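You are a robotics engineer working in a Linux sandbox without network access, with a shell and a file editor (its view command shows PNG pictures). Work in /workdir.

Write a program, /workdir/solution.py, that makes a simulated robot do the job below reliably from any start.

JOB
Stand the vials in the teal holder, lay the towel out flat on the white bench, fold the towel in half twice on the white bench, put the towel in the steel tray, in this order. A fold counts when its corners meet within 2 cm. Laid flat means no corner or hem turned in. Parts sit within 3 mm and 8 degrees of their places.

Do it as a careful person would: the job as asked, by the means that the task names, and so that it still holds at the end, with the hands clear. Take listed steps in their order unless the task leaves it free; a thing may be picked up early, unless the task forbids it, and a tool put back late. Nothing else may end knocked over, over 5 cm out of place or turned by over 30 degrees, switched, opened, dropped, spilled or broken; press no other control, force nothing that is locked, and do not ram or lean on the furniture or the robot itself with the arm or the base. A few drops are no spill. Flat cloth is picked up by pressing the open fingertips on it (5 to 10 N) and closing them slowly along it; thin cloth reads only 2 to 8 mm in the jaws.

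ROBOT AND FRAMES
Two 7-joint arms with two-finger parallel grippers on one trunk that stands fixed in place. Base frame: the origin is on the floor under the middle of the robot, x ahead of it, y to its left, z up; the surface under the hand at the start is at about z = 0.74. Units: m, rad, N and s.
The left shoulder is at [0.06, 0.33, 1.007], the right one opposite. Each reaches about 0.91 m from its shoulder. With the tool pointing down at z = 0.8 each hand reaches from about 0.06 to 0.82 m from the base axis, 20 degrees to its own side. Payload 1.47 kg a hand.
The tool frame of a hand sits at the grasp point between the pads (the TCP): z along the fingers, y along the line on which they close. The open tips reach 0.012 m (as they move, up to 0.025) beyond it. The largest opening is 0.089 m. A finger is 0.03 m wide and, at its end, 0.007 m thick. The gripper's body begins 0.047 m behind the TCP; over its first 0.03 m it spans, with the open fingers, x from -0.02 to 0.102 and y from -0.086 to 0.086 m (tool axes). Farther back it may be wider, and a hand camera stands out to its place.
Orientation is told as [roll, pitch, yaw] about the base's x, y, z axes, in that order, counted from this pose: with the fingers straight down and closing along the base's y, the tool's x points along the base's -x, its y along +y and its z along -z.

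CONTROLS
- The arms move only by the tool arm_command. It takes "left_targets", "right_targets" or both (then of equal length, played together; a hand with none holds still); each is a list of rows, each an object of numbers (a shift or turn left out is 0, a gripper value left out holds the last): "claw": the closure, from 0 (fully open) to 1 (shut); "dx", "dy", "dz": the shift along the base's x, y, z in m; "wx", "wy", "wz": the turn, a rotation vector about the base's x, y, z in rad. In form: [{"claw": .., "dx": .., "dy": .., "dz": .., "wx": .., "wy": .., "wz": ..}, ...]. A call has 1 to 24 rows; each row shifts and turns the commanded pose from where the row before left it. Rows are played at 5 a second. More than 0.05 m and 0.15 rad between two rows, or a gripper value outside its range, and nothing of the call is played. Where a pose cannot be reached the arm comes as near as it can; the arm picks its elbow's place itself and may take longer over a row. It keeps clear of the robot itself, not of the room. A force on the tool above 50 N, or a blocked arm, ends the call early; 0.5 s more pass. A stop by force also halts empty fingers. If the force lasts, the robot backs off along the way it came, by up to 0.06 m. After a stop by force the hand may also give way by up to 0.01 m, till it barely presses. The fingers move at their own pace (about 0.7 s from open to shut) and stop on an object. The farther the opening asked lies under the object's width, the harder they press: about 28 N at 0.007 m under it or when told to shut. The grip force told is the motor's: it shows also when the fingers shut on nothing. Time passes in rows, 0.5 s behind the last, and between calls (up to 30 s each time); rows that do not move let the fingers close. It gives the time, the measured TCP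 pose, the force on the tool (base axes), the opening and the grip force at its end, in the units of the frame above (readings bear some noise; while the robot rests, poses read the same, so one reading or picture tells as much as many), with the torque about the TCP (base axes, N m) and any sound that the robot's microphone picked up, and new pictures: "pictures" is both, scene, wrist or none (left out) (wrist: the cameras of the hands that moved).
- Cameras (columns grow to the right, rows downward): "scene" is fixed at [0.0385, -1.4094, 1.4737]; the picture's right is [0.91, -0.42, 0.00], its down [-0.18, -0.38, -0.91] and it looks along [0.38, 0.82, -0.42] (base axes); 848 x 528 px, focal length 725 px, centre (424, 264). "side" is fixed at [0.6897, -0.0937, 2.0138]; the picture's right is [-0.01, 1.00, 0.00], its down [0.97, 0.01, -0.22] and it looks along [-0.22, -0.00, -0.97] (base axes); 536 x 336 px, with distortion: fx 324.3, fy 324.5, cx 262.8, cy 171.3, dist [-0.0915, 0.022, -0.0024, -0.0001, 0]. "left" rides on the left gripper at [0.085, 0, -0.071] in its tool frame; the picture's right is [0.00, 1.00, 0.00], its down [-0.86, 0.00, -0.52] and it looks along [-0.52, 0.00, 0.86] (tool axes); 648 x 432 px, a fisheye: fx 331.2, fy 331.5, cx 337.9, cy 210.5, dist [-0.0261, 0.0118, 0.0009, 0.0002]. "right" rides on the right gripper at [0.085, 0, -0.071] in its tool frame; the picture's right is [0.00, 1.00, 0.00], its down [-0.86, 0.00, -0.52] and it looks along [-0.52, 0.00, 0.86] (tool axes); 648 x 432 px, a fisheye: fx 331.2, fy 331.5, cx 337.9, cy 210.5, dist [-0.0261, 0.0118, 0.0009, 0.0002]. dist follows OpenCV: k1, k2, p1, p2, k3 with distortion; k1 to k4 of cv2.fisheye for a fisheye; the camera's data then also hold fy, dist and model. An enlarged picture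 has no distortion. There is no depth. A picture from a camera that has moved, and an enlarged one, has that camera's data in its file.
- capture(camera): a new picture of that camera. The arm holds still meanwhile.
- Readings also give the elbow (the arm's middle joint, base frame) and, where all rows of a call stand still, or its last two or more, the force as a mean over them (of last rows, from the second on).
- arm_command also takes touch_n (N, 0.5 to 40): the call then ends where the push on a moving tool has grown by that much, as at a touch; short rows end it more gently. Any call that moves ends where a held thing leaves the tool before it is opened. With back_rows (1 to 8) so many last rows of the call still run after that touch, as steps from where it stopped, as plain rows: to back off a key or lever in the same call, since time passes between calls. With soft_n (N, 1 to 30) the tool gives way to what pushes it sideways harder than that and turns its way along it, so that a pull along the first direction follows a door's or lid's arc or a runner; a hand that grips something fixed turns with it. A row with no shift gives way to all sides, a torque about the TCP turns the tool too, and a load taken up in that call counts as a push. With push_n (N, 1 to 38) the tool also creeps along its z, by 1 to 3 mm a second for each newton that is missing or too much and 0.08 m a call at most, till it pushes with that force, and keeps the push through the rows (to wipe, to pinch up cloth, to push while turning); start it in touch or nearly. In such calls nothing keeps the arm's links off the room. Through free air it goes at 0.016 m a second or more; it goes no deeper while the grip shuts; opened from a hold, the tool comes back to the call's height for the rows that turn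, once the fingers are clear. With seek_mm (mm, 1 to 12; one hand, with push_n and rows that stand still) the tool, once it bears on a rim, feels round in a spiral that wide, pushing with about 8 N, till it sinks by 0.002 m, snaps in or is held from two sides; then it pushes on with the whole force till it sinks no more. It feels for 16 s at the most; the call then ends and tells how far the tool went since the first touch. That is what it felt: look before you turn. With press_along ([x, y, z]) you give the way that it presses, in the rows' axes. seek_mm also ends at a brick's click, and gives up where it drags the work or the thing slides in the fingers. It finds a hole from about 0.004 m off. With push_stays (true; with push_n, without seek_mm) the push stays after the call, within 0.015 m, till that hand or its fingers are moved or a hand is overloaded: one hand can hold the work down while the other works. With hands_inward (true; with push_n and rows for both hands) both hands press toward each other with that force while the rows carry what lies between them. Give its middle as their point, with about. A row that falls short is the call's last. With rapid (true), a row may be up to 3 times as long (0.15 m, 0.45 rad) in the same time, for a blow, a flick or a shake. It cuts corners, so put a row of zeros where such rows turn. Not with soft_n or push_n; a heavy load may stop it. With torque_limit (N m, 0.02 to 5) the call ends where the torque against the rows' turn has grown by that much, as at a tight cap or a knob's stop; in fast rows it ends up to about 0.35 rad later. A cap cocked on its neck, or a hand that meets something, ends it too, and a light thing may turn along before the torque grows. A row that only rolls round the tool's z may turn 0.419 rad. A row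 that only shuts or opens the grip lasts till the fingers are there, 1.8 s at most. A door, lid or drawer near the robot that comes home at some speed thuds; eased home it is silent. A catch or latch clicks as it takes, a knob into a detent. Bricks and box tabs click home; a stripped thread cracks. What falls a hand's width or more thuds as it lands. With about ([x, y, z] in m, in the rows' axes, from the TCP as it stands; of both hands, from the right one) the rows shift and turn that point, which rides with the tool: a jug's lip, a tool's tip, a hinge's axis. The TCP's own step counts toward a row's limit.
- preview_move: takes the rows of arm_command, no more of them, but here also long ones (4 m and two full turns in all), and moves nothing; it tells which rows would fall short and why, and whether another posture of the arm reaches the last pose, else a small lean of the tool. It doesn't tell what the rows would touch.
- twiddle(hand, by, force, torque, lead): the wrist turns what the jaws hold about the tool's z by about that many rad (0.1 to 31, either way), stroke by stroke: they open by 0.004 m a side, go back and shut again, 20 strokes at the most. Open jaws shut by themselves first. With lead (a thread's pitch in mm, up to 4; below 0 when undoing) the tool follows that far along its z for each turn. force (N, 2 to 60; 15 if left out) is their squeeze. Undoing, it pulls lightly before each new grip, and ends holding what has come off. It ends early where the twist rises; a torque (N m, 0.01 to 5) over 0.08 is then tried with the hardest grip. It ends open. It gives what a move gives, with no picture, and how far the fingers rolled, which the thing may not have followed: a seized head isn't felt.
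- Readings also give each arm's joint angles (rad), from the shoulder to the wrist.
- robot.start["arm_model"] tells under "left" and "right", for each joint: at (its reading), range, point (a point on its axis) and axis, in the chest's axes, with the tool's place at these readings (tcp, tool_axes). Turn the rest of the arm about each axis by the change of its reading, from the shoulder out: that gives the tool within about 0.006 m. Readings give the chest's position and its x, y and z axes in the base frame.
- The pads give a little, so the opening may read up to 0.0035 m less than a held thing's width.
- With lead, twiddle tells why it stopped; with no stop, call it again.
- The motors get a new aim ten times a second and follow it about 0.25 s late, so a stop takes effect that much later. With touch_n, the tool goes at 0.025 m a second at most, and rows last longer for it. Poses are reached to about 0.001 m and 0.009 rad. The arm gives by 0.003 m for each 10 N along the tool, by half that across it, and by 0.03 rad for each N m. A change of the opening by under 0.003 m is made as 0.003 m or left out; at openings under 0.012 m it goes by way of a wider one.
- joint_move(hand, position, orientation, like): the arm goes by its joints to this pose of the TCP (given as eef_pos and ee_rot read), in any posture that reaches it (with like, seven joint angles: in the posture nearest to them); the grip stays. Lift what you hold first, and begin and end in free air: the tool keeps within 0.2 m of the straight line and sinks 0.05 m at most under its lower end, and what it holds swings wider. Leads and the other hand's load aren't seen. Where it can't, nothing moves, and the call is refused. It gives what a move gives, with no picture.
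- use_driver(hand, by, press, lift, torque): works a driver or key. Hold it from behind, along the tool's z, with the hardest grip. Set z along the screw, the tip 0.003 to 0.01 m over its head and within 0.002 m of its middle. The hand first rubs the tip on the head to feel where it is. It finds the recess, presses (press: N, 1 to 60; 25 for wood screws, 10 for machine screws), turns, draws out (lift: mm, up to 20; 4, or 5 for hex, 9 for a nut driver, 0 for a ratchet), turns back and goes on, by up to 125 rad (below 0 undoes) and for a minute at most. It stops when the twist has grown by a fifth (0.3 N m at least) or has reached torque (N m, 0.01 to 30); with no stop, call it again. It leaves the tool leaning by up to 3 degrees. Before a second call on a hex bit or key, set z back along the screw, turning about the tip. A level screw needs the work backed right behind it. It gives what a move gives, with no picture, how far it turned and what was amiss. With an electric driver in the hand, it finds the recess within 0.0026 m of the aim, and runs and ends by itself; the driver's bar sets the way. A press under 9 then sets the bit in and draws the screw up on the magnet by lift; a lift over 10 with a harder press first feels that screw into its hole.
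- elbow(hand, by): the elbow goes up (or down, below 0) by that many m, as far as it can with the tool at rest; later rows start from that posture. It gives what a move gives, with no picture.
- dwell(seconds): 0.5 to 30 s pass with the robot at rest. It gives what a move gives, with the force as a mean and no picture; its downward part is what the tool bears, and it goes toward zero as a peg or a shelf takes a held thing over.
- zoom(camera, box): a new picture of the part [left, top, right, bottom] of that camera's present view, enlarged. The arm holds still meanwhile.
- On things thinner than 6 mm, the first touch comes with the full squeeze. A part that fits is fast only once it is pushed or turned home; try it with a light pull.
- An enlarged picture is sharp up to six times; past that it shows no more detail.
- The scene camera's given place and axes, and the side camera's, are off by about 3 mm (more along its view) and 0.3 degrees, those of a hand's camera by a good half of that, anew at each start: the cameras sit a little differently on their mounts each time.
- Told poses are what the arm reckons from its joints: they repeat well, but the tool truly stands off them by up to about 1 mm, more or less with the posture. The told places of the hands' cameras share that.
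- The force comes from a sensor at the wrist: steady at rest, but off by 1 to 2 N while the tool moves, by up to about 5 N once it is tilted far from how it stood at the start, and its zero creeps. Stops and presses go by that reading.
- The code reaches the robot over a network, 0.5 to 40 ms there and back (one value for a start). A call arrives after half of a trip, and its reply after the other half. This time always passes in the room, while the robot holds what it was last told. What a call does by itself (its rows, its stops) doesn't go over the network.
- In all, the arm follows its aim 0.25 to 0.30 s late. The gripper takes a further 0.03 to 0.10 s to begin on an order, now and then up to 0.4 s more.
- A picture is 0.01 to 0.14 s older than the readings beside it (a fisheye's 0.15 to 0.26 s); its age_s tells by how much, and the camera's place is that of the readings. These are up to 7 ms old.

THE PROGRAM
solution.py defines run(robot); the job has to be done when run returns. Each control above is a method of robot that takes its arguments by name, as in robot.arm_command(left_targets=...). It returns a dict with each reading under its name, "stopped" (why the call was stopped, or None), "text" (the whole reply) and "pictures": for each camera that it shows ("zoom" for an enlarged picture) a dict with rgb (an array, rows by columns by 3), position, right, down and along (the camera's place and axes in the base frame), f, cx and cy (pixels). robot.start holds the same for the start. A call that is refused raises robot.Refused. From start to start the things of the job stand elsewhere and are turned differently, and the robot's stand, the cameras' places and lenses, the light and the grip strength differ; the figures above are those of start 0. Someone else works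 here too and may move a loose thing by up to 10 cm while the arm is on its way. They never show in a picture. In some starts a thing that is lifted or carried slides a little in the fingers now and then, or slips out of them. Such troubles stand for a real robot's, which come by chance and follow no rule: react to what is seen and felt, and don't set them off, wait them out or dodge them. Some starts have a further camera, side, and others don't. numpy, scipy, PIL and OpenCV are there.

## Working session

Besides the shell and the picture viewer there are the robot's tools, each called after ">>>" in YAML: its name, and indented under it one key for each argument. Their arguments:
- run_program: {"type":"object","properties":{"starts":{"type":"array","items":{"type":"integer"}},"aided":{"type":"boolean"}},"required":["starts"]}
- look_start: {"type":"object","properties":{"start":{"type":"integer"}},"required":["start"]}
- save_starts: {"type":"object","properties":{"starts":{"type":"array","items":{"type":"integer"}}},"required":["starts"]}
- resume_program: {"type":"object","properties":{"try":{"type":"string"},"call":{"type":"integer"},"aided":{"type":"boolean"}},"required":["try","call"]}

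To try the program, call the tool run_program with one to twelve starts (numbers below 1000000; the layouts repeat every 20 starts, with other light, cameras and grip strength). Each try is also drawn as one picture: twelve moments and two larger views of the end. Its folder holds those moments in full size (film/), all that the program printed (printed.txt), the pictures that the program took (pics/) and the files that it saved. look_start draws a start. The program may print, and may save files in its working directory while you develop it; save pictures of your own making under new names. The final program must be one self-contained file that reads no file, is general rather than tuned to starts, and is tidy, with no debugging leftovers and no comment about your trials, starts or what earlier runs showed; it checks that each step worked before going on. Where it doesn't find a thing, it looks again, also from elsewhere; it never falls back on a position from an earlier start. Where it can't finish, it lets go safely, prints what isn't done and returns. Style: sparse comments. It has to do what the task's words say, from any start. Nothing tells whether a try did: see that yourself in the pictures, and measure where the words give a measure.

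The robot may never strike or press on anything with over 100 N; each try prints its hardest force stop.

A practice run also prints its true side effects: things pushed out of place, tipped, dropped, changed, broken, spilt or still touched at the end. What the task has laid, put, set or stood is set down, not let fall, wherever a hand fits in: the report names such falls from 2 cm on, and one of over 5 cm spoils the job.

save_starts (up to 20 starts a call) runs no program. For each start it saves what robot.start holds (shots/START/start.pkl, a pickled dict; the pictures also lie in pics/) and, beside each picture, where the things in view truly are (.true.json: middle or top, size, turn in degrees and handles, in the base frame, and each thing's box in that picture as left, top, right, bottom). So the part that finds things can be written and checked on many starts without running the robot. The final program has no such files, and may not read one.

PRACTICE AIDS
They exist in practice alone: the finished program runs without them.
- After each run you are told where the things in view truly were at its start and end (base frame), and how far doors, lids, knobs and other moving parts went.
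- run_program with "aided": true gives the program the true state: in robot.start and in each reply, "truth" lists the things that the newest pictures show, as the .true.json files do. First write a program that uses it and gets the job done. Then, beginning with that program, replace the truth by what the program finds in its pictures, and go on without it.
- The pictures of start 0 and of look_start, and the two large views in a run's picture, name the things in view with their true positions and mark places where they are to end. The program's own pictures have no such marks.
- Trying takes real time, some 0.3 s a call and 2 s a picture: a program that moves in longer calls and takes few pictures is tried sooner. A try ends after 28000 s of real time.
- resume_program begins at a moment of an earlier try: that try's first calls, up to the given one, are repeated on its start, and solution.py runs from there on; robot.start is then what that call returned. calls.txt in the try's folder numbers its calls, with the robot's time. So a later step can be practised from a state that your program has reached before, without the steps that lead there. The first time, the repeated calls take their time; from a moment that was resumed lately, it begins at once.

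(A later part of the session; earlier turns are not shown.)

```bash
cd /workdir && cat src/a_core.py src/z_run.py
```

```text
"""Stands the vials in the holder, then spreads the towel, folds it twice and lays it in the tray."""
import contextlib
import itertools
from collections import namedtuple

import cv2
import numpy as np
from scipy.spatial.transform import Rotation

HANDS = ("left", "right")
SIDE = {"left": 1.0, "right": -1.0}
OTHER = {"left": "right", "right": "left"}
FINGERS_DOWN = np.diag([-1.0, 1.0, -1.0])
UP = np.array([0.0, 0.0, 1.0])
AHEAD, LEFTWARD = np.eye(2)
UPRIGHT = np.zeros(2)
FULL_OPEN = 0.089
GIVE = 0.0003
STRETCH_LIMIT = 0.632

BENCH_Z = 0.74
CLOTH_Z = BENCH_Z + 0.002
TRAVEL_Z = BENCH_Z + 0.12
LOOK_Z = BENCH_Z + 0.40
VIAL_LENGTH = 0.06
VIAL_OPEN = 0.036
VIAL_SLANT = 0.88
CAP_RADIUS = 0.007
CAP_TOP_Z = BENCH_Z + 0.064
CAP_GRIP = 0.018
LYING_Z = BENCH_Z + CAP_RADIUS
HOLDER_TOP_Z = BENCH_Z + 0.023
HOLDER_HALF = np.array([0.066, 0.018])
HOLE_RADIUS = 0.0066
RACK_HALF = np.array([0.076, 0.018])
HOLDER_TO_TRAY = 0.143
TRAY_HALF = 0.125
TRAY_FLOOR_Z = BENCH_Z + 0.004
TRAY_RIM_Z = BENCH_Z + 0.04
TOWEL = 0.358
HANGING = TOWEL / 2 - 0.015
FOLD_SLACK = 0.015
TOWEL_STEPS = ("lay the towel out flat", "fold it in half", "fold it again", "put it in the tray")

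# lean: the way the fingers point from straight down, as a level vector whose length is the angle
Pose = namedtuple("Pose", "p yaw lean width", defaults=(UPRIGHT, None))


class Failed(Exception):
    pass


class Box(namedtuple("Box", "centre axis half")):
    """A level rectangle."""

    def local(self, xy):
        return (xy - self.centre) @ np.array([self.axis, across(self.axis)]).T

    def point(self, u, v):
        return self.centre + u * self.axis + v * across(self.axis)

    def gap(self, xy):
        return (abs(self.local(xy)) - self.half).max(-1)

    def corners(self):
        return np.array([self.point(u * self.half[0], v * self.half[1]) for u, v in ((1, 1), (-1, 1), (-1, -1), (1, -1))])


def norm(v):
    return float(np.linalg.norm(v))


def unit(v):
    return np.asarray(v, float) / max(norm(v), 1e-9)


def heading(v):
    return float(np.arctan2(v[1], v[0]))


def along(angle):
    return np.array([np.cos(angle), np.sin(angle)])


def across(v):
    return np.array([-v[1], v[0]])


def turned(v, angle):
    return np.cos(angle) * v + np.sin(angle) * across(v)


def wrap(angle, period=2 * np.pi):
    return (angle + period / 2) % period - period / 2


def at(xy, z):
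    return np.array([xy[0], xy[1], z], float)


def leaning(lean):
    return Rotation.from_rotvec([lean[1], -lean[0], 0.0]).as_matrix()


def tool_axes(yaw, lean):
    return leaning(lean) @ Rotation.from_rotvec(yaw * UP).as_matrix() @ FINGERS_DOWN


def tip_reach(width):
    """How far the fingertips stand beyond the TCP; the fingers swing on 55 mm links."""
    return np.sqrt(0.055 ** 2 - (width / 2 - 0.009) ** 2) - 0.03


def tips_at(point, yaw, lean=UPRIGHT, width=0.0):
    return Pose(point - tip_reach(width) * tool_axes(yaw, lean)[:, 2], yaw, lean, width)


def tips_over(xy, height, yaw, lean, width):
    """A pose in which the lowest edge of the fingertips is that high over the bench."""
    drop = abs(tool_axes(yaw, lean)[2, :2]) @ [0.015, width / 2 + 0.004]
    return tips_at(at(xy, BENCH_Z + height + drop), yaw, lean, width)


def lower_tip_at(point, yaw, lean, width):
    """A pose, leaning across the jaws, in which the lower fingertip's lowest edge is at a point."""
    rising = at(np.cos(norm(lean)) * unit(lean), np.sin(norm(lean)))
    return tips_at(point + (width / 2 + 0.007) * rising, yaw, lean, width)


def shoulder(hand):
    return np.array([0.06, 0.33 * SIDE[hand], 1.007])


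def azimuth(hand, p):
    return heading(p[:2] - shoulder(hand)[:2])


def wrist_turn(hand, p, yaw):
    """The last joint's angle from its stop; it is free from about 0.1 to 6.2 rad."""
    return SIDE[hand] * (yaw - azimuth(hand, p))


def within_wrist(hand, p, yaw, margin=0.3):
    return azimuth(hand, p) + SIDE[hand] * np.clip(wrist_turn(hand, p, yaw), margin, 2 * np.pi - margin)


def yaw_for(hand, p, camera_side):
    """The yaw within the wrist's range that puts the hand's camera on that side."""
    return azimuth(hand, p) + SIDE[hand] * (wrist_turn(hand, p, heading(-camera_side)) % (2 * np.pi))


def stretch(hand, pose):
    """The distance from shoulder to wrist that a pose needs."""
    down = tool_axes(pose.yaw, pose.lean)[:, 2]
    flange = pose.p - 0.247 * down - shoulder(hand)
    axial = flange @ down
    return float(np.hypot(axial, norm(flange - axial * down) - 0.076))


def lean_to_reach(hand, tips, wanted=UPRIGHT):
    """A wanted lean, with as much outward lean added as the fingertips need to get to a point."""
    for angle in np.arange(0.0, 1.15, 0.02):
        lean = wanted + angle * along(azimuth(hand, tips))
        if stretch(hand, tips_at(tips, 0.0, lean)) < STRETCH_LIMIT:
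            break
    return lean


class Arms:
    """Moves both hands through absolute poses and keeps the latest readings."""

    def __init__(self, robot):
        self.robot = robot
        self.state = robot.start
        self.aim = {hand: self.measured(hand) for hand in HANDS}

    def position(self, hand):
        return np.array(self.state[hand + "_eef_pos"], float)

    def axes(self, hand):
        return Rotation.from_euler("xyz", self.state[hand + "_ee_rot"]).as_matrix() @ FINGERS_DOWN

    def tips(self, hand):
        return self.position(hand) + tip_reach(self.width(hand)) * self.axes(hand)[:, 2]

    def force(self, hand):
        return np.array(self.state[hand + "_force"], float)

    def width(self, hand):
        return self.state[hand + "_grip_width"]

    def joints(self, hand):
        return self.state[hand + "_joint angles"]

    def measured(self, hand):
        p, axes = self.position(hand), self.axes(hand)
        lean = unit(axes[:2, 2]) * np.arccos(np.clip(-axes[2, 2], -1, 1))
        yaw = heading(-leaning(lean).T @ axes[:, 0])
        wrist = azimuth(hand, p) + SIDE[hand] * (self.joints(hand)[6] + np.pi)
        return Pose(p - GIVE * self.force(hand)[2] * UP, wrist + wrap(yaw - wrist), lean)

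    def rows(self, paths, step):
        """Cuts paths of equally many poses into rows that the hands play together."""
        rows = {hand: [] for hand in paths}
        last = {hand: self.aim[hand] for hand in paths}
        for goals in zip(*paths.values()):
            legs = [(last[hand], goal) for hand, goal in zip(paths, goals)]
            turn = 0.145 if any(norm(b.p - a.p) + norm(a.lean) + norm(b.lean) for a, b in legs) else 0.41
            need = max(max(norm(b.p - a.p) / step, (abs(b.yaw - a.yaw) + norm(b.lean - a.lean)) / turn) for a, b in legs)
            count = max(1, int(np.ceil(need - 1e-6)))
            for hand, (a, b) in zip(paths, legs):
                axes = [tool_axes(a.yaw + t * (b.yaw - a.yaw), a.lean + t * (b.lean - a.lean))
                        for t in np.linspace(0, 1, count + 1)]
                for old, new in zip(axes, axes[1:]):
                    values = np.r_[(b.p - a.p) / count, Rotation.from_matrix(new @ old.T).as_rotvec()]
                    rows[hand].append(dict(zip(("dx", "dy", "dz", "wx", "wy", "wz"), map(float, values))))
                if b.width is not None:
                    rows[hand][-count]["claw"] = float(np.clip(1 - b.width / FULL_OPEN, 0, 1))
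                last[hand] = b
        return rows

    def go(self, paths, step=0.045, **options):
        """Plays a pose or a list of poses for each hand; tells whether they were played to the end."""
        paths = {hand: [path] if isinstance(path, Pose) else path for hand, path in paths.items()}
        rows = self.rows(paths, step)
        for i in range(0, len(next(iter(rows.values()))), 24):
            targets = {hand + "_targets": r[i:i + 24] for hand, r in rows.items()}
            self.state = self.robot.arm_command(**targets, **options)
            cut = bool(self.state["stopped"]) or "out of reach" in self.state["text"]
            if cut:
                break
        for hand, path in paths.items():
            lost = cut or "push_n" in options or norm(path[-1].p - self.position(hand)) > 0.012
            self.aim[hand] = self.measured(hand) if lost else path[-1]._replace(width=None)
        return not cut

    def shifted(self, hand, by=(0, 0, 0), width=None):
        return self.aim[hand]._replace(p=self.aim[hand].p + by, width=width)

    def swing(self, hand, pose, bends=None):
        """Goes by the joints, to a plain posture; the shoulder joints drift against each other otherwise."""
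        upper, elbow, wrist = bends or (0.0, *self.joints(hand)[3:6:2])
        like = [-SIDE[hand] * azimuth(hand, pose.p), upper, 0.0, elbow, 0.0, wrist, wrist_turn(hand, pose.p, pose.yaw) - np.pi]
        angles = Rotation.from_matrix(tool_axes(pose.yaw, pose.lean) @ FINGERS_DOWN).as_euler("xyz")
        try:
            self.state = self.robot.joint_move(hand=hand, position=pose.p.tolist(), orientation=angles.tolist(),
                                               like=[float(q) for q in like])
        except self.robot.Refused:
            return
        self.aim[hand] = self.measured(hand)

    def travel(self, hand, poses, step=0.045):
        """Goes through poses in free air; if a joint runs into its stop, ends by way of a plain posture."""
        goal = poses[-1]
        if not self.go({hand: poses + [goal]}, step) and not self.state["stopped"]:
            self.rise(goal.p[2] + 0.1, [hand])
            self.swing(hand, goal._replace(p=goal.p + 0.1 * UP))
            self.go({hand: [goal, goal]}, step)
        return norm(self.position(hand) - goal.p) < 0.008

    def rise(self, z, hands=HANDS):
        low = [hand for hand in hands if self.aim[hand].p[2] < z - 0.01]
        if low:
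            self.go({hand: self.shifted(hand, (z - self.aim[hand].p[2]) * UP) for hand in low})

    def roll(self, yaws):
        """Makes the larger part of a long turn on the spot, where the wrist is quickest."""
        paths = {}
        for hand, yaw in yaws.items():
            aim = self.aim[hand]._replace(lean=UPRIGHT)
            yaw = within_wrist(hand, aim.p, yaw, 0.7)
            if abs(yaw - aim.yaw) > 1.2:
                paths[hand] = [aim, aim._replace(yaw=yaw)]
        if paths:
            self.go(paths)

    def park(self, poses):
        """Takes empty hands up to poses high over the bench and well apart."""
        self.rise(TRAVEL_Z, list(poses))
        far = {hand: pose for hand, pose in poses.items() if abs(pose.yaw - self.aim[hand].yaw) > 2.0}
        if far:
            self.go({hand: pose._replace(lean=UPRIGHT, yaw=self.aim[hand].yaw + azimuth(hand, pose.p) - azimuth(hand, self.aim[hand].p))
                     if hand in far else pose for hand, pose in poses.items()})
            self.roll({hand: pose.yaw for hand, pose in far.items()})
        self.go({hand: [pose, pose] for hand, pose in poses.items()})
        for hand, pose in poses.items():
            if abs(self.joints(hand)[2]) > 0.9 or norm(self.aim[hand].p - pose.p) > 0.02:
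                self.swing(hand, pose)

    def sync(self, hands=HANDS):
        """Reckons the next move from where the hands are, not from where they were sent."""
        for hand in hands:
            self.aim[hand] = self.measured(hand)

    def look(self, camera):
        return View(self.robot.capture(camera=camera)["pictures"][camera])

    def zoom(self, camera, box):
        return View(self.robot.zoom(camera=camera, box=[int(v) for v in box])["pictures"]["zoom"])


def run(robot):
    arms = Arms(robot)
    bench = Bench(arms)
    work = Vials(arms, bench)
    try:
        work.run()
        work = Towel(arms, bench)
        work.run()
    except (Failed, robot.Refused) as trouble:
        print(f"Stopped: {trouble}. Not done: {', '.join(work.to_do)}.")
        with contextlib.suppress(robot.Refused):
            arms.sync()
            work.give_up()
            arms.rise(LOOK_Z)
```

```bash
cd /workdir && sed -n 278,345p src/f_towel.py
```

```text
            print('handed', [arms.width(h) for h in HANDS])
            if "right" in self.holding() and arms.width("right") > 0.003:
                self.let_go(["left"], 0.04)
                return True
        return False

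    def turn_over(self, strip):
        """Carries the end that both hands hold over to the far one; the right hand rolls over with it."""
        arms, far, way = self.arms, strip.far, unit(strip.far - strip.near)
        start, yaws = {hand: arms.tips(hand) for hand in HANDS}, {hand: arms.aim[hand].yaw for hand in HANDS}
        left = across(way)
        apart = (start["left"] - start["right"])[:2] @ left

        def poses(share, slack):
            crease = far - slack * way - (TOWEL / 2 - 0.0225 + strip.spare) * left
            ends = {"left": at(crease - 0.032 * way + apart * left, BENCH_Z + 0.02), "right": at(crease - 0.008 * way, BENCH_Z + 0.014)}
            points = {hand: start[hand] + np.sin(np.pi * share / 2) ** 2 * (ends[hand] - start[hand])
                      + 0.1 * np.sin(np.pi * share) * UP for hand in HANDS}
            off_forearm = np.interp(share, (0.0, 0.125, 0.25, 0.5), (0.0, 0.22, 0.22, 0.0)) * left
            leans = {"left": np.interp(share, (0.0, 0.7), (SCOOP_TILT, -0.45)) * way + off_forearm, "right": CREASE_TILT * left}
            rolls = {"left": 0.0, "right": -np.pi * min(1.0, 1.1 * share)}
            return {hand: tips_at(p, yaws[hand] + rolls[hand], lean_to_reach(hand, p, leans[hand])) for hand, p in points.items()}

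        # the lower half slides a little, so its corner is sighted twice on the way
        for shares, out, aside in (((0.125, 0.25, 0.375, 0.5, 0.5), left, way), ((0.625, 0.75, 0.85, 0.85), way, left)):
            if not self.carry([poses(share, 0.014) for share in shares], 0.02):
                return
            far = far + (find_edge(arms.look("left"), far - 0.03 * aside, out, 0.015) or 0.0) * out
            print('far', far); note(self)
        if self.carry([poses(0.93, 0.003), poses(1.0, 0.0)], 0.02):
            peek(self, 'turned')
            arms.go({hand: [arms.shifted(hand, width=width)] + [self.away(hand, at(k * off, z)) for k, z in ((0, 0), (1, 0.01), (1.5, 0.07))]
                     for hand, width, off in (("left", 0.04, 0.02 * way), ("right", 0.014, -0.02 * left))}, step=0.02)
            self.pat("left", far - 0.012 * (way + left), BENCH_Z)

    def away(self, hand, by):
        """The present pose with the fingertips shifted, leaning farther out if the arm needs it."""
        aim = self.arms.aim[hand]
        point = aim.p + tip_reach(0.0) * tool_axes(aim.yaw, aim.lean)[:, 2] + by
        return tips_at(point, aim.yaw, lean_to_reach(hand, point, aim.lean))._replace(width=None)

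    def pat(self, hand, xy, z):
        """Presses curled corners flat."""
        def over(height):
            return tips_over(xy, z - BENCH_Z + height, yaw, lean_to_reach(hand, at(xy, z)), 0.0)

        yaw = self.arms.aim[hand].yaw
        if self.arms.go({hand: [over(0.08), over(0.05), over(0.05)]}):
            peek(self, 'pat')
            self.arms.sync([hand])
            self.arms.go({hand: [over(height) for height in (0.02, 0.008, 0.0, 0.0, 0.0, 0.06)]}, step=0.015)

    def let_go(self, hands, width):
        arms = self.arms
        peek(self, 'release')
        arms.go({hand: [arms.shifted(hand, width=width)] + [self.away(hand, z * UP) for z in (0.0, 0.008, 0.02, 0.11)]
                 for hand in hands})


class Towel:
    """Spreads the towel, folds it twice and lays it in the tray; begins anew if a step spoils it."""

    def __init__(self, arms, bench):
        self.arms, self.bench, self.fingers = arms, bench, Fingers(arms)
        self.cloth = find_towel(bench.views)
        self.shunned = []
        self.held_hem = -AHEAD
        self.strip = None
```

```bash
cd /workdir && cat src/b_view.py src/c_find.py
```

```text
class View:
    """A picture with its camera model and its pixels sorted by colour."""

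    def __init__(self, picture):
        self.origin = np.array(picture["position"], float)
        self.axes = np.array([picture[k] for k in ("right", "down", "along")], float)
        self.focal = np.array([picture["f"], picture.get("fy", picture["f"])], float)
        self.centre = np.array([picture["cx"], picture["cy"]]) - 0.5
        self.model = picture.get("model")
        self.dist = np.array(picture.get("dist", np.zeros(5)), float)

        rgb = cv2.GaussianBlur(np.asarray(picture["rgb"], np.float32), (0, 0), 0.7)
        pixels = rgb[::4, ::4].reshape(-1, 3)
        grey = pixels[(pixels.min(1) > 0.72 * pixels.max(1)) & (pixels.min(1) > 60)]
        white = np.median(grey[grey.sum(1) >= np.median(grey.sum(1))], 0) if len(grey) > 50 else 190.0
        rgb /= white
        r, g, b = np.log(rgb + 0.06).transpose(2, 0, 1)
        hue = np.degrees(np.arctan2(b - g, g - r))
        chroma = np.hypot(b - g, g - r)
        self.level = rgb.mean(2)
        self.violet = np.maximum(np.minimum(r, b) - g, 0.0)
        self.green = (chroma > 0.15) & (hue > -42) & (hue < -3) & (rgb[..., 1] > 0.05)
        self.teal = (chroma > 0.2) & (hue > 1) & (hue < 30)
        self.purple = (chroma > 0.27) & (hue > 95) & (hue < 135)
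        self.grey = chroma < 0.15
        black = cv2.medianBlur(np.uint8(self.grey & (self.level < 0.3)), 5) > 0
        self.clear = ~grown(shrunk(black, 4), 8)
        self.clear[int(0.92 * len(rgb)):] = False

    def project(self, points):
        c = (np.asarray(points, float) - self.origin) @ self.axes.T
        xy = c[..., :2] / np.maximum(c[..., 2:], 1e-4)
        r2 = (xy ** 2).sum(-1, keepdims=True)
        k = self.dist
        if self.model == "fisheye":
            r = np.sqrt(r2) + 1e-9
            t = np.arctan(r)
            xy = xy * t * np.polyval([k[3], k[2], k[1], k[0], 1.0], t * t) / r
        elif self.model:
            r2 = np.minimum(r2, 2.0)
            shear = 2 * (xy @ [k[3], k[2]])[..., None]
            xy = xy * (np.polyval([k[4], k[1], k[0], 1.0], r2) + shear) + r2 * [k[3], k[2]]
        return xy * self.focal + self.centre

    def rays(self, pixels):
        xy = ((np.asarray(pixels, float) - self.centre) / self.focal).reshape(-1, 1, 2)
        if self.model == "fisheye":
            xy = cv2.fisheye.undistortPoints(xy, np.eye(3), self.dist)
        elif self.model:
            xy = cv2.undistortPoints(xy, np.eye(3), self.dist)
        rays = np.c_[xy[:, 0], np.ones(len(xy))] @ self.axes
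        rays /= np.linalg.norm(rays, axis=1, keepdims=True)
        return rays.reshape(np.shape(pixels)[:-1] + (3,))

    def on_plane(self, pixels, z):
        rays = self.rays(pixels)
        return self.origin[:2] + rays[..., :2] * (z - self.origin[2]) / np.minimum(rays[..., 2:], -1e-3)

    def sample(self, image, xy, z, outside=0.0):
        """An image's values at a grid of level points."""
        points = np.concatenate([xy, np.full(xy.shape[:-1] + (1,), z)], -1)
        pixels = np.clip(self.project(points), -9, 9999).astype(np.float32)
        return cv2.remap(image.astype(np.float32), pixels, None, cv2.INTER_LINEAR, borderValue=outside)

    def outlines(self, mask, z):
        """The outlines of a mask's patches, cast on a level plane, the largest first."""
        contours = cv2.findContours(mask.astype(np.uint8), cv2.RETR_EXTERNAL, cv2.CHAIN_APPROX_NONE)[0]
        cast = [self.on_plane(c[:, 0], z) for c in contours if len(c) > 5]
        return sorted((o for o in cast if in_work_area(o.mean(0))), key=area, reverse=True)


def grown(mask, cells):
    return cv2.dilate(np.uint8(mask), np.ones((2 * cells + 1,) * 2, np.uint8)) > 0


def shrunk(mask, cells):
    return ~grown(~mask, cells)


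def in_work_area(xy):
    return 0.12 < xy[0] < 0.95 and abs(xy[1]) < 0.75


def area(outline):
    return cv2.contourArea(np.float32(outline))


def grid(centre, axis, half, cell):
    """Level points round a centre; the first index runs along the axis, the second across it."""
    u, v = (np.arange(-round(h / cell), round(h / cell) + 1) * cell for h in half)
    return centre + u[:, None, None] * axis + v[None, :, None] * across(axis)


def box_round(points):
    centre, size, angle = cv2.minAreaRect(np.float32(points))
    axis, half = along(np.radians(angle)), np.array(size) / 2
    return Box(np.array(centre), axis, half) if half[0] > half[1] else Box(np.array(centre), across(axis), half[::-1])


def nearest(points, target, within=np.inf):
    best = min(points, key=lambda p: norm(p - target), default=None)
    return best if best is not None and norm(best - target) < within else None


def steepest(views, xy):
    return min(views, key=lambda view: norm(view.origin[:2] - xy) / (view.origin[2] - BENCH_Z))


def find_caps(view, top_z=CAP_TOP_Z):
    """The axes of the vials, if they are upright. A cap's far edge belongs to its top, its near edge to its side."""
    caps = []
    for outline in view.outlines(view.purple, top_z):
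        away = unit(outline.mean(0) - view.origin[:2])
        u, v = outline @ away, outline @ across(away)
        radius = np.ptp(v) / 2
        if 0.6 * CAP_RADIUS < radius < 1.8 * CAP_RADIUS and np.ptp(u) > 1.2 * CAP_RADIUS:
            caps.append((u.max() - radius) * away + (v.min() + radius) * across(away))
    return caps


def find_fallen(views, near):
    """A cap that two views show at the bench's height, and the way from it to the vial's foot."""
    def tint(way):
        body = grid(cap + 0.035 * way, way, (0.018, 0.005), 0.001)
        return sum(view.sample(np.minimum(view.violet, 0.08), body, LYING_Z).mean() for view in views)

    cells = grid(near, AHEAD, (0.09, 0.09), 0.001)
    core = cells[shrunk(np.minimum(*(view.sample(view.purple, cells, LYING_Z) for view in views)) > 0.5, 3)]
    if len(core) < 25:
        return None
    cap = np.median(core, 0)
    return cap, max(map(along, np.arange(0.0, 2 * np.pi, 0.04)), key=tint)


def find_holder(view):
    for outline in view.outlines(view.teal, HOLDER_TOP_Z):
        cells = grid(box_round(outline).centre, along(0.0), (0.1, 0.1), 0.001)
        solid = np.minimum(view.sample(view.teal, cells, HOLDER_TOP_Z), view.sample(view.teal, cells, BENCH_Z + 0.008)) > 0.5
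        if solid.sum() > 2000:
            box = box_round(cells[solid])
            if (abs(box.half - HOLDER_HALF) < 0.009).all():
                return box._replace(half=HOLDER_HALF)
    return None


def find_holes(view, near, half=0.09, cell=0.0005):
    """The holder's empty holes: rings that are darker inside than outside all the way round."""
    cells = grid(near, along(0.0), (half, half), cell)
    shade = np.log(view.sample(view.level, cells, HOLDER_TOP_Z) + 0.03)
    teal = view.sample(view.teal, cells, HOLDER_TOP_Z)
    offsets = grid(np.zeros(2), along(0.0), (0.012, 0.012), cell)
    radius = np.linalg.norm(offsets, axis=2)

    def ring(image, inner, outer):
        kernel = np.float32((radius >= inner) & (radius < outer))
        return cv2.filter2D(image, -1, kernel / kernel.sum())

    shade = np.maximum(shade, ring(shade, 0.008, 0.011) - 0.3)
    score = ring(shade, HOLE_RADIUS, HOLE_RADIUS + 0.002) - ring(shade, HOLE_RADIUS - 0.002, HOLE_RADIUS)
    score[(ring(teal, 0.008, 0.011) < 0.85) | (ring(teal, 0.0, HOLE_RADIUS) < 0.3)] = 0
    peaks = (score > 0.1) & (score == cv2.dilate(score, np.ones((41, 41), np.uint8)))
    return list(cells[peaks])


def find_tray(view, holder, known):
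    """The tray hangs on one of the holder's long sides: the one where three rims show."""
    def rims(tray):
        contrast = []
        for out in (tray.axis, across(tray.axis), -across(tray.axis)):
            strip = grid(tray.centre + TRAY_HALF * out, out, (0.02, 0.09), 0.001)
            contrast.append(np.median(np.ptp(view.sample(view.level, strip, TRAY_RIM_Z - 0.01), axis=0)))
        floor = grid(tray.centre, tray.axis, (0.09, 0.09), 0.01)
        return np.minimum(contrast, 0.2).sum() * view.sample(view.grey, floor, TRAY_FLOOR_Z).mean()

    sides = across(holder.axis), -across(holder.axis)
    trays = [Box(holder.centre + HOLDER_TO_TRAY * side, side, np.full(2, TRAY_HALF)) for side in sides]
    return max(trays, key=(lambda tray: tray.axis @ known.axis) if known else rims)


CELL = 0.002
PLAN = grid(np.array([0.56, 0.0]), along(0.0), (0.44, 0.72), CELL)
Corner = namedtuple("Corner", "p out angle")
Strip = namedtuple("Strip", "near far spare")


def on_plan(image, xy):
    index = np.clip(np.rint((xy - PLAN[0, 0]) / CELL).astype(int), 0, np.array(image.shape) - 1)
    return image[index[..., 0], index[..., 1]]


def mosaic(views, masks, z):
    """Masks of several views on one plan of the bench, and which part of the plan was seen."""
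    total = weight = 0.0
    for view, mask in zip(views, masks):
        cast = view.sample(np.dstack([mask & view.clear, view.clear]), PLAN, z)
        nearness = (((PLAN - view.origin[:2]) ** 2).sum(2) + 0.05) ** -3
        total, weight = total + nearness * cast[..., 0], weight + nearness * cast[..., 1]
    return total > 0.5 * weight, weight > 0


class Cloth:
    """The towel's outline from above, anticlockwise."""

    def __init__(self, views, outline, whole):
        self.views, self.outline, self.whole = views, outline, whole
        self.box = box_round(outline)
        self.share = area(outline) / TOWEL ** 2
        self.quad = self.fit_quad()
        self.sides = np.linalg.norm(np.roll(self.quad, -1, 0) - self.quad, axis=1)
        self.missing = np.array([np.linalg.norm(outline - p, axis=1).min() for p in self.quad])
        self.flaw = max(self.ragged, self.missing.max() - 0.004)

    def fit_quad(self):
        """The corners in which lines through the four edges meet."""
        corners, lines = self.box.corners(), []
        self.ragged = 0.0
        for a, b in zip(corners, np.roll(corners, -1, 0)):
            u, v = Box(a, unit(b - a), None).local(self.outline).T
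            edge = (abs(u / norm(b - a) - 0.5) < 0.38) & (v < 0.5 * self.box.half.min())
            slope, offset = np.polyfit(u[edge], v[edge], 1) if edge.sum() > 9 else (0.0, 0.0)
            self.ragged = max(self.ragged, np.max(abs(v - slope * u - offset)[edge], initial=0.0))
            normal = across(unit(b - a)) - np.clip(slope, -0.4, 0.4) * unit(b - a)
            lines.append(np.r_[normal, normal @ a + offset])
        pairs = np.stack([np.roll(lines, 1, 0), lines], 1)
        return np.linalg.solve(pairs[..., :2], pairs[..., 2:])[..., 0]

    def misfit(self, length, width):
        """How far the outline is from a rectangle of that size."""
        sides = min(abs(self.sides - size * 2).max() for size in ([length, width], [width, length]))
        return max(sides, self.flaw)

    def edge(self, out):
        """The two ends of the edge that faces that way."""
        i = np.argmax((self.quad + np.roll(self.quad, -1, 0)) @ out)
        return self.quad[i], self.quad[(i + 1) % 4]

    def end(self, corner, out):
        """A corner of the quad, moved along one of its edges to where the views, on average, show the cloth to end."""
        inward = across(out) * np.sign(across(out) @ (self.box.centre - corner))
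        shifts = [find_edge(view, corner + 0.03 * inward, out, 0.015) for view in self.views]
        return corner + np.mean([shift for shift in shifts if shift is not None] or 0.0) * out

    def corners(self):
        """The outline's sharp outer points."""
        before, after = (np.roll(self.outline, k, 0) - self.outline for k in (13, -13))
        angles = (np.arctan2(before[:, 1], before[:, 0]) - np.arctan2(after[:, 1], after[:, 0])) % (2 * np.pi)
        found = []
        for i in np.argsort(angles):
            if angles[i] > 2.6:
                break
            if all(norm(self.outline[i] - c.p) > 0.035 for c in found):
                body = self.outline[np.linalg.norm(self.outline - self.outline[i], axis=1) < 0.045]
                found.append(Corner(self.outline[i], unit(self.outline[i] - body.mean(0)), angles[i]))
        return found


def find_towel(views, z=CLOTH_Z):
    green, seen = mosaic(views, [view.green for view in views], z)
    green = cv2.medianBlur(np.uint8(shrunk(grown(green, 1), 1)), 3)
    contour = max(cv2.findContours(green, cv2.RETR_EXTERNAL, cv2.CHAIN_APPROX_NONE)[0], key=cv2.contourArea, default=None)
    if contour is None or cv2.contourArea(contour) * CELL ** 2 < 0.06 * TOWEL ** 2:
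        return None
    outline = PLAN[contour[:, 0, 1], contour[:, 0, 0]]
    if cv2.contourArea(np.float32(outline), True) < 0:
        outline = outline[::-1]
    tangents = np.roll(outline, -2, 0) - np.roll(outline, 2, 0)
    outline = outline + tangents[:, ::-1] * [0.15, -0.15]
    return Cloth(views, outline, on_plan(shrunk(seen, 3), outline).mean() > 0.98)


def find_clutter(views):
    """Where the plan shows anything but bare bench top or towel: things, edges, the seam to the next bench."""
    def marked(view):
        level = np.uint8(np.clip(view.level * 170, 0, 255))
        marks = ~view.grey | (view.level < 0.4) | (level < 0.85 * cv2.medianBlur(level, 15))
        return grown(marks, 1) & ~grown(shrunk(view.green, 2) | ~view.clear, 16)

    clutter, seen = mosaic(views, [marked(view) for view in views], BENCH_Z)
    return clutter | ~seen


def find_edge(view, middle, out, half_length, reach=0.035):
    """How far beyond a point the towel ends along a direction; None if its edge does not show there."""
    strip = grid(middle, out, (reach, half_length), 0.0005)
    green, clear = np.moveaxis(view.sample(np.dstack([view.green, view.clear]), strip, CLOTH_Z), 2, 0)
    balance = np.cumsum((2 * green - 1) * clear, axis=0)
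    shows = (balance.max(0) > 10) & (balance.max(0) - balance[-1] > 4)
    return np.median(balance.argmax(0)[shows] + 1) * 0.0005 - reach if shows.mean() > 0.5 else None


def find_corner(view, corner, out, outer, close=0.03):
    """A corner seen from close by, where the edges facing out and outer meet; the second is measured that close to it."""
    for way, back, span in ((out, outer, 0.03), (outer, out, close)):
        shift = find_edge(view, corner - span * back, way, span / 2)
        if shift is None:
            return None
        corner = corner + shift * way
    return corner


def find_strip(view, middle, way):
    """The towel folded once, with its crease on the right; the crease's near end may be hidden."""
    left = across(way)
    near, far, crease = corners = [find_corner(view, middle + TOWEL / 2 * u + TOWEL / 4 * v, u, v)
                                   for u, v in ((-way, left), (way, left), (way, -left))]
    print('strip', corners)
    if any(corner is None for corner in corners):
        return None
    spare = norm(far - crease) - TOWEL / 2
    return Strip(near, far, max(spare - 0.002, 0.0)) if max(abs(norm(far - near) - TOWEL), abs(spare)) < FOLD_SLACK else None


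def find_middle(view, middle, outer):
    """The middle of a full-length edge seen from close by; None if the edge has moved along itself."""
    ends = [find_edge(view, middle - 0.02 * outer + TOWEL / 2 * way, way, 0.012) for way in (across(outer), -across(outer))]
    depth = find_edge(view, middle, outer, 0.03)
    print('middle', ends, depth)
    ends = [end for end in ends if end is not None]
    if depth is None or not ends or not -0.02 < max(ends) < 0.013:
        return None
    return middle + depth * outer


def find_tip(view, tip, out):
    cells = grid(tip, out, (0.03, 0.02), 0.001)
    points = cells[shrunk(view.sample(view.green, cells, CLOTH_Z + 0.003) > 0.5, 1)]
    if len(points) < 60:
        return None
    depth = (points - tip) @ out
    end = points[depth > depth.max() - 0.015].mean(0)
    return end + (depth.max() + 0.002 - (end - tip) @ out) * out if depth.max() < 0.025 else None
```

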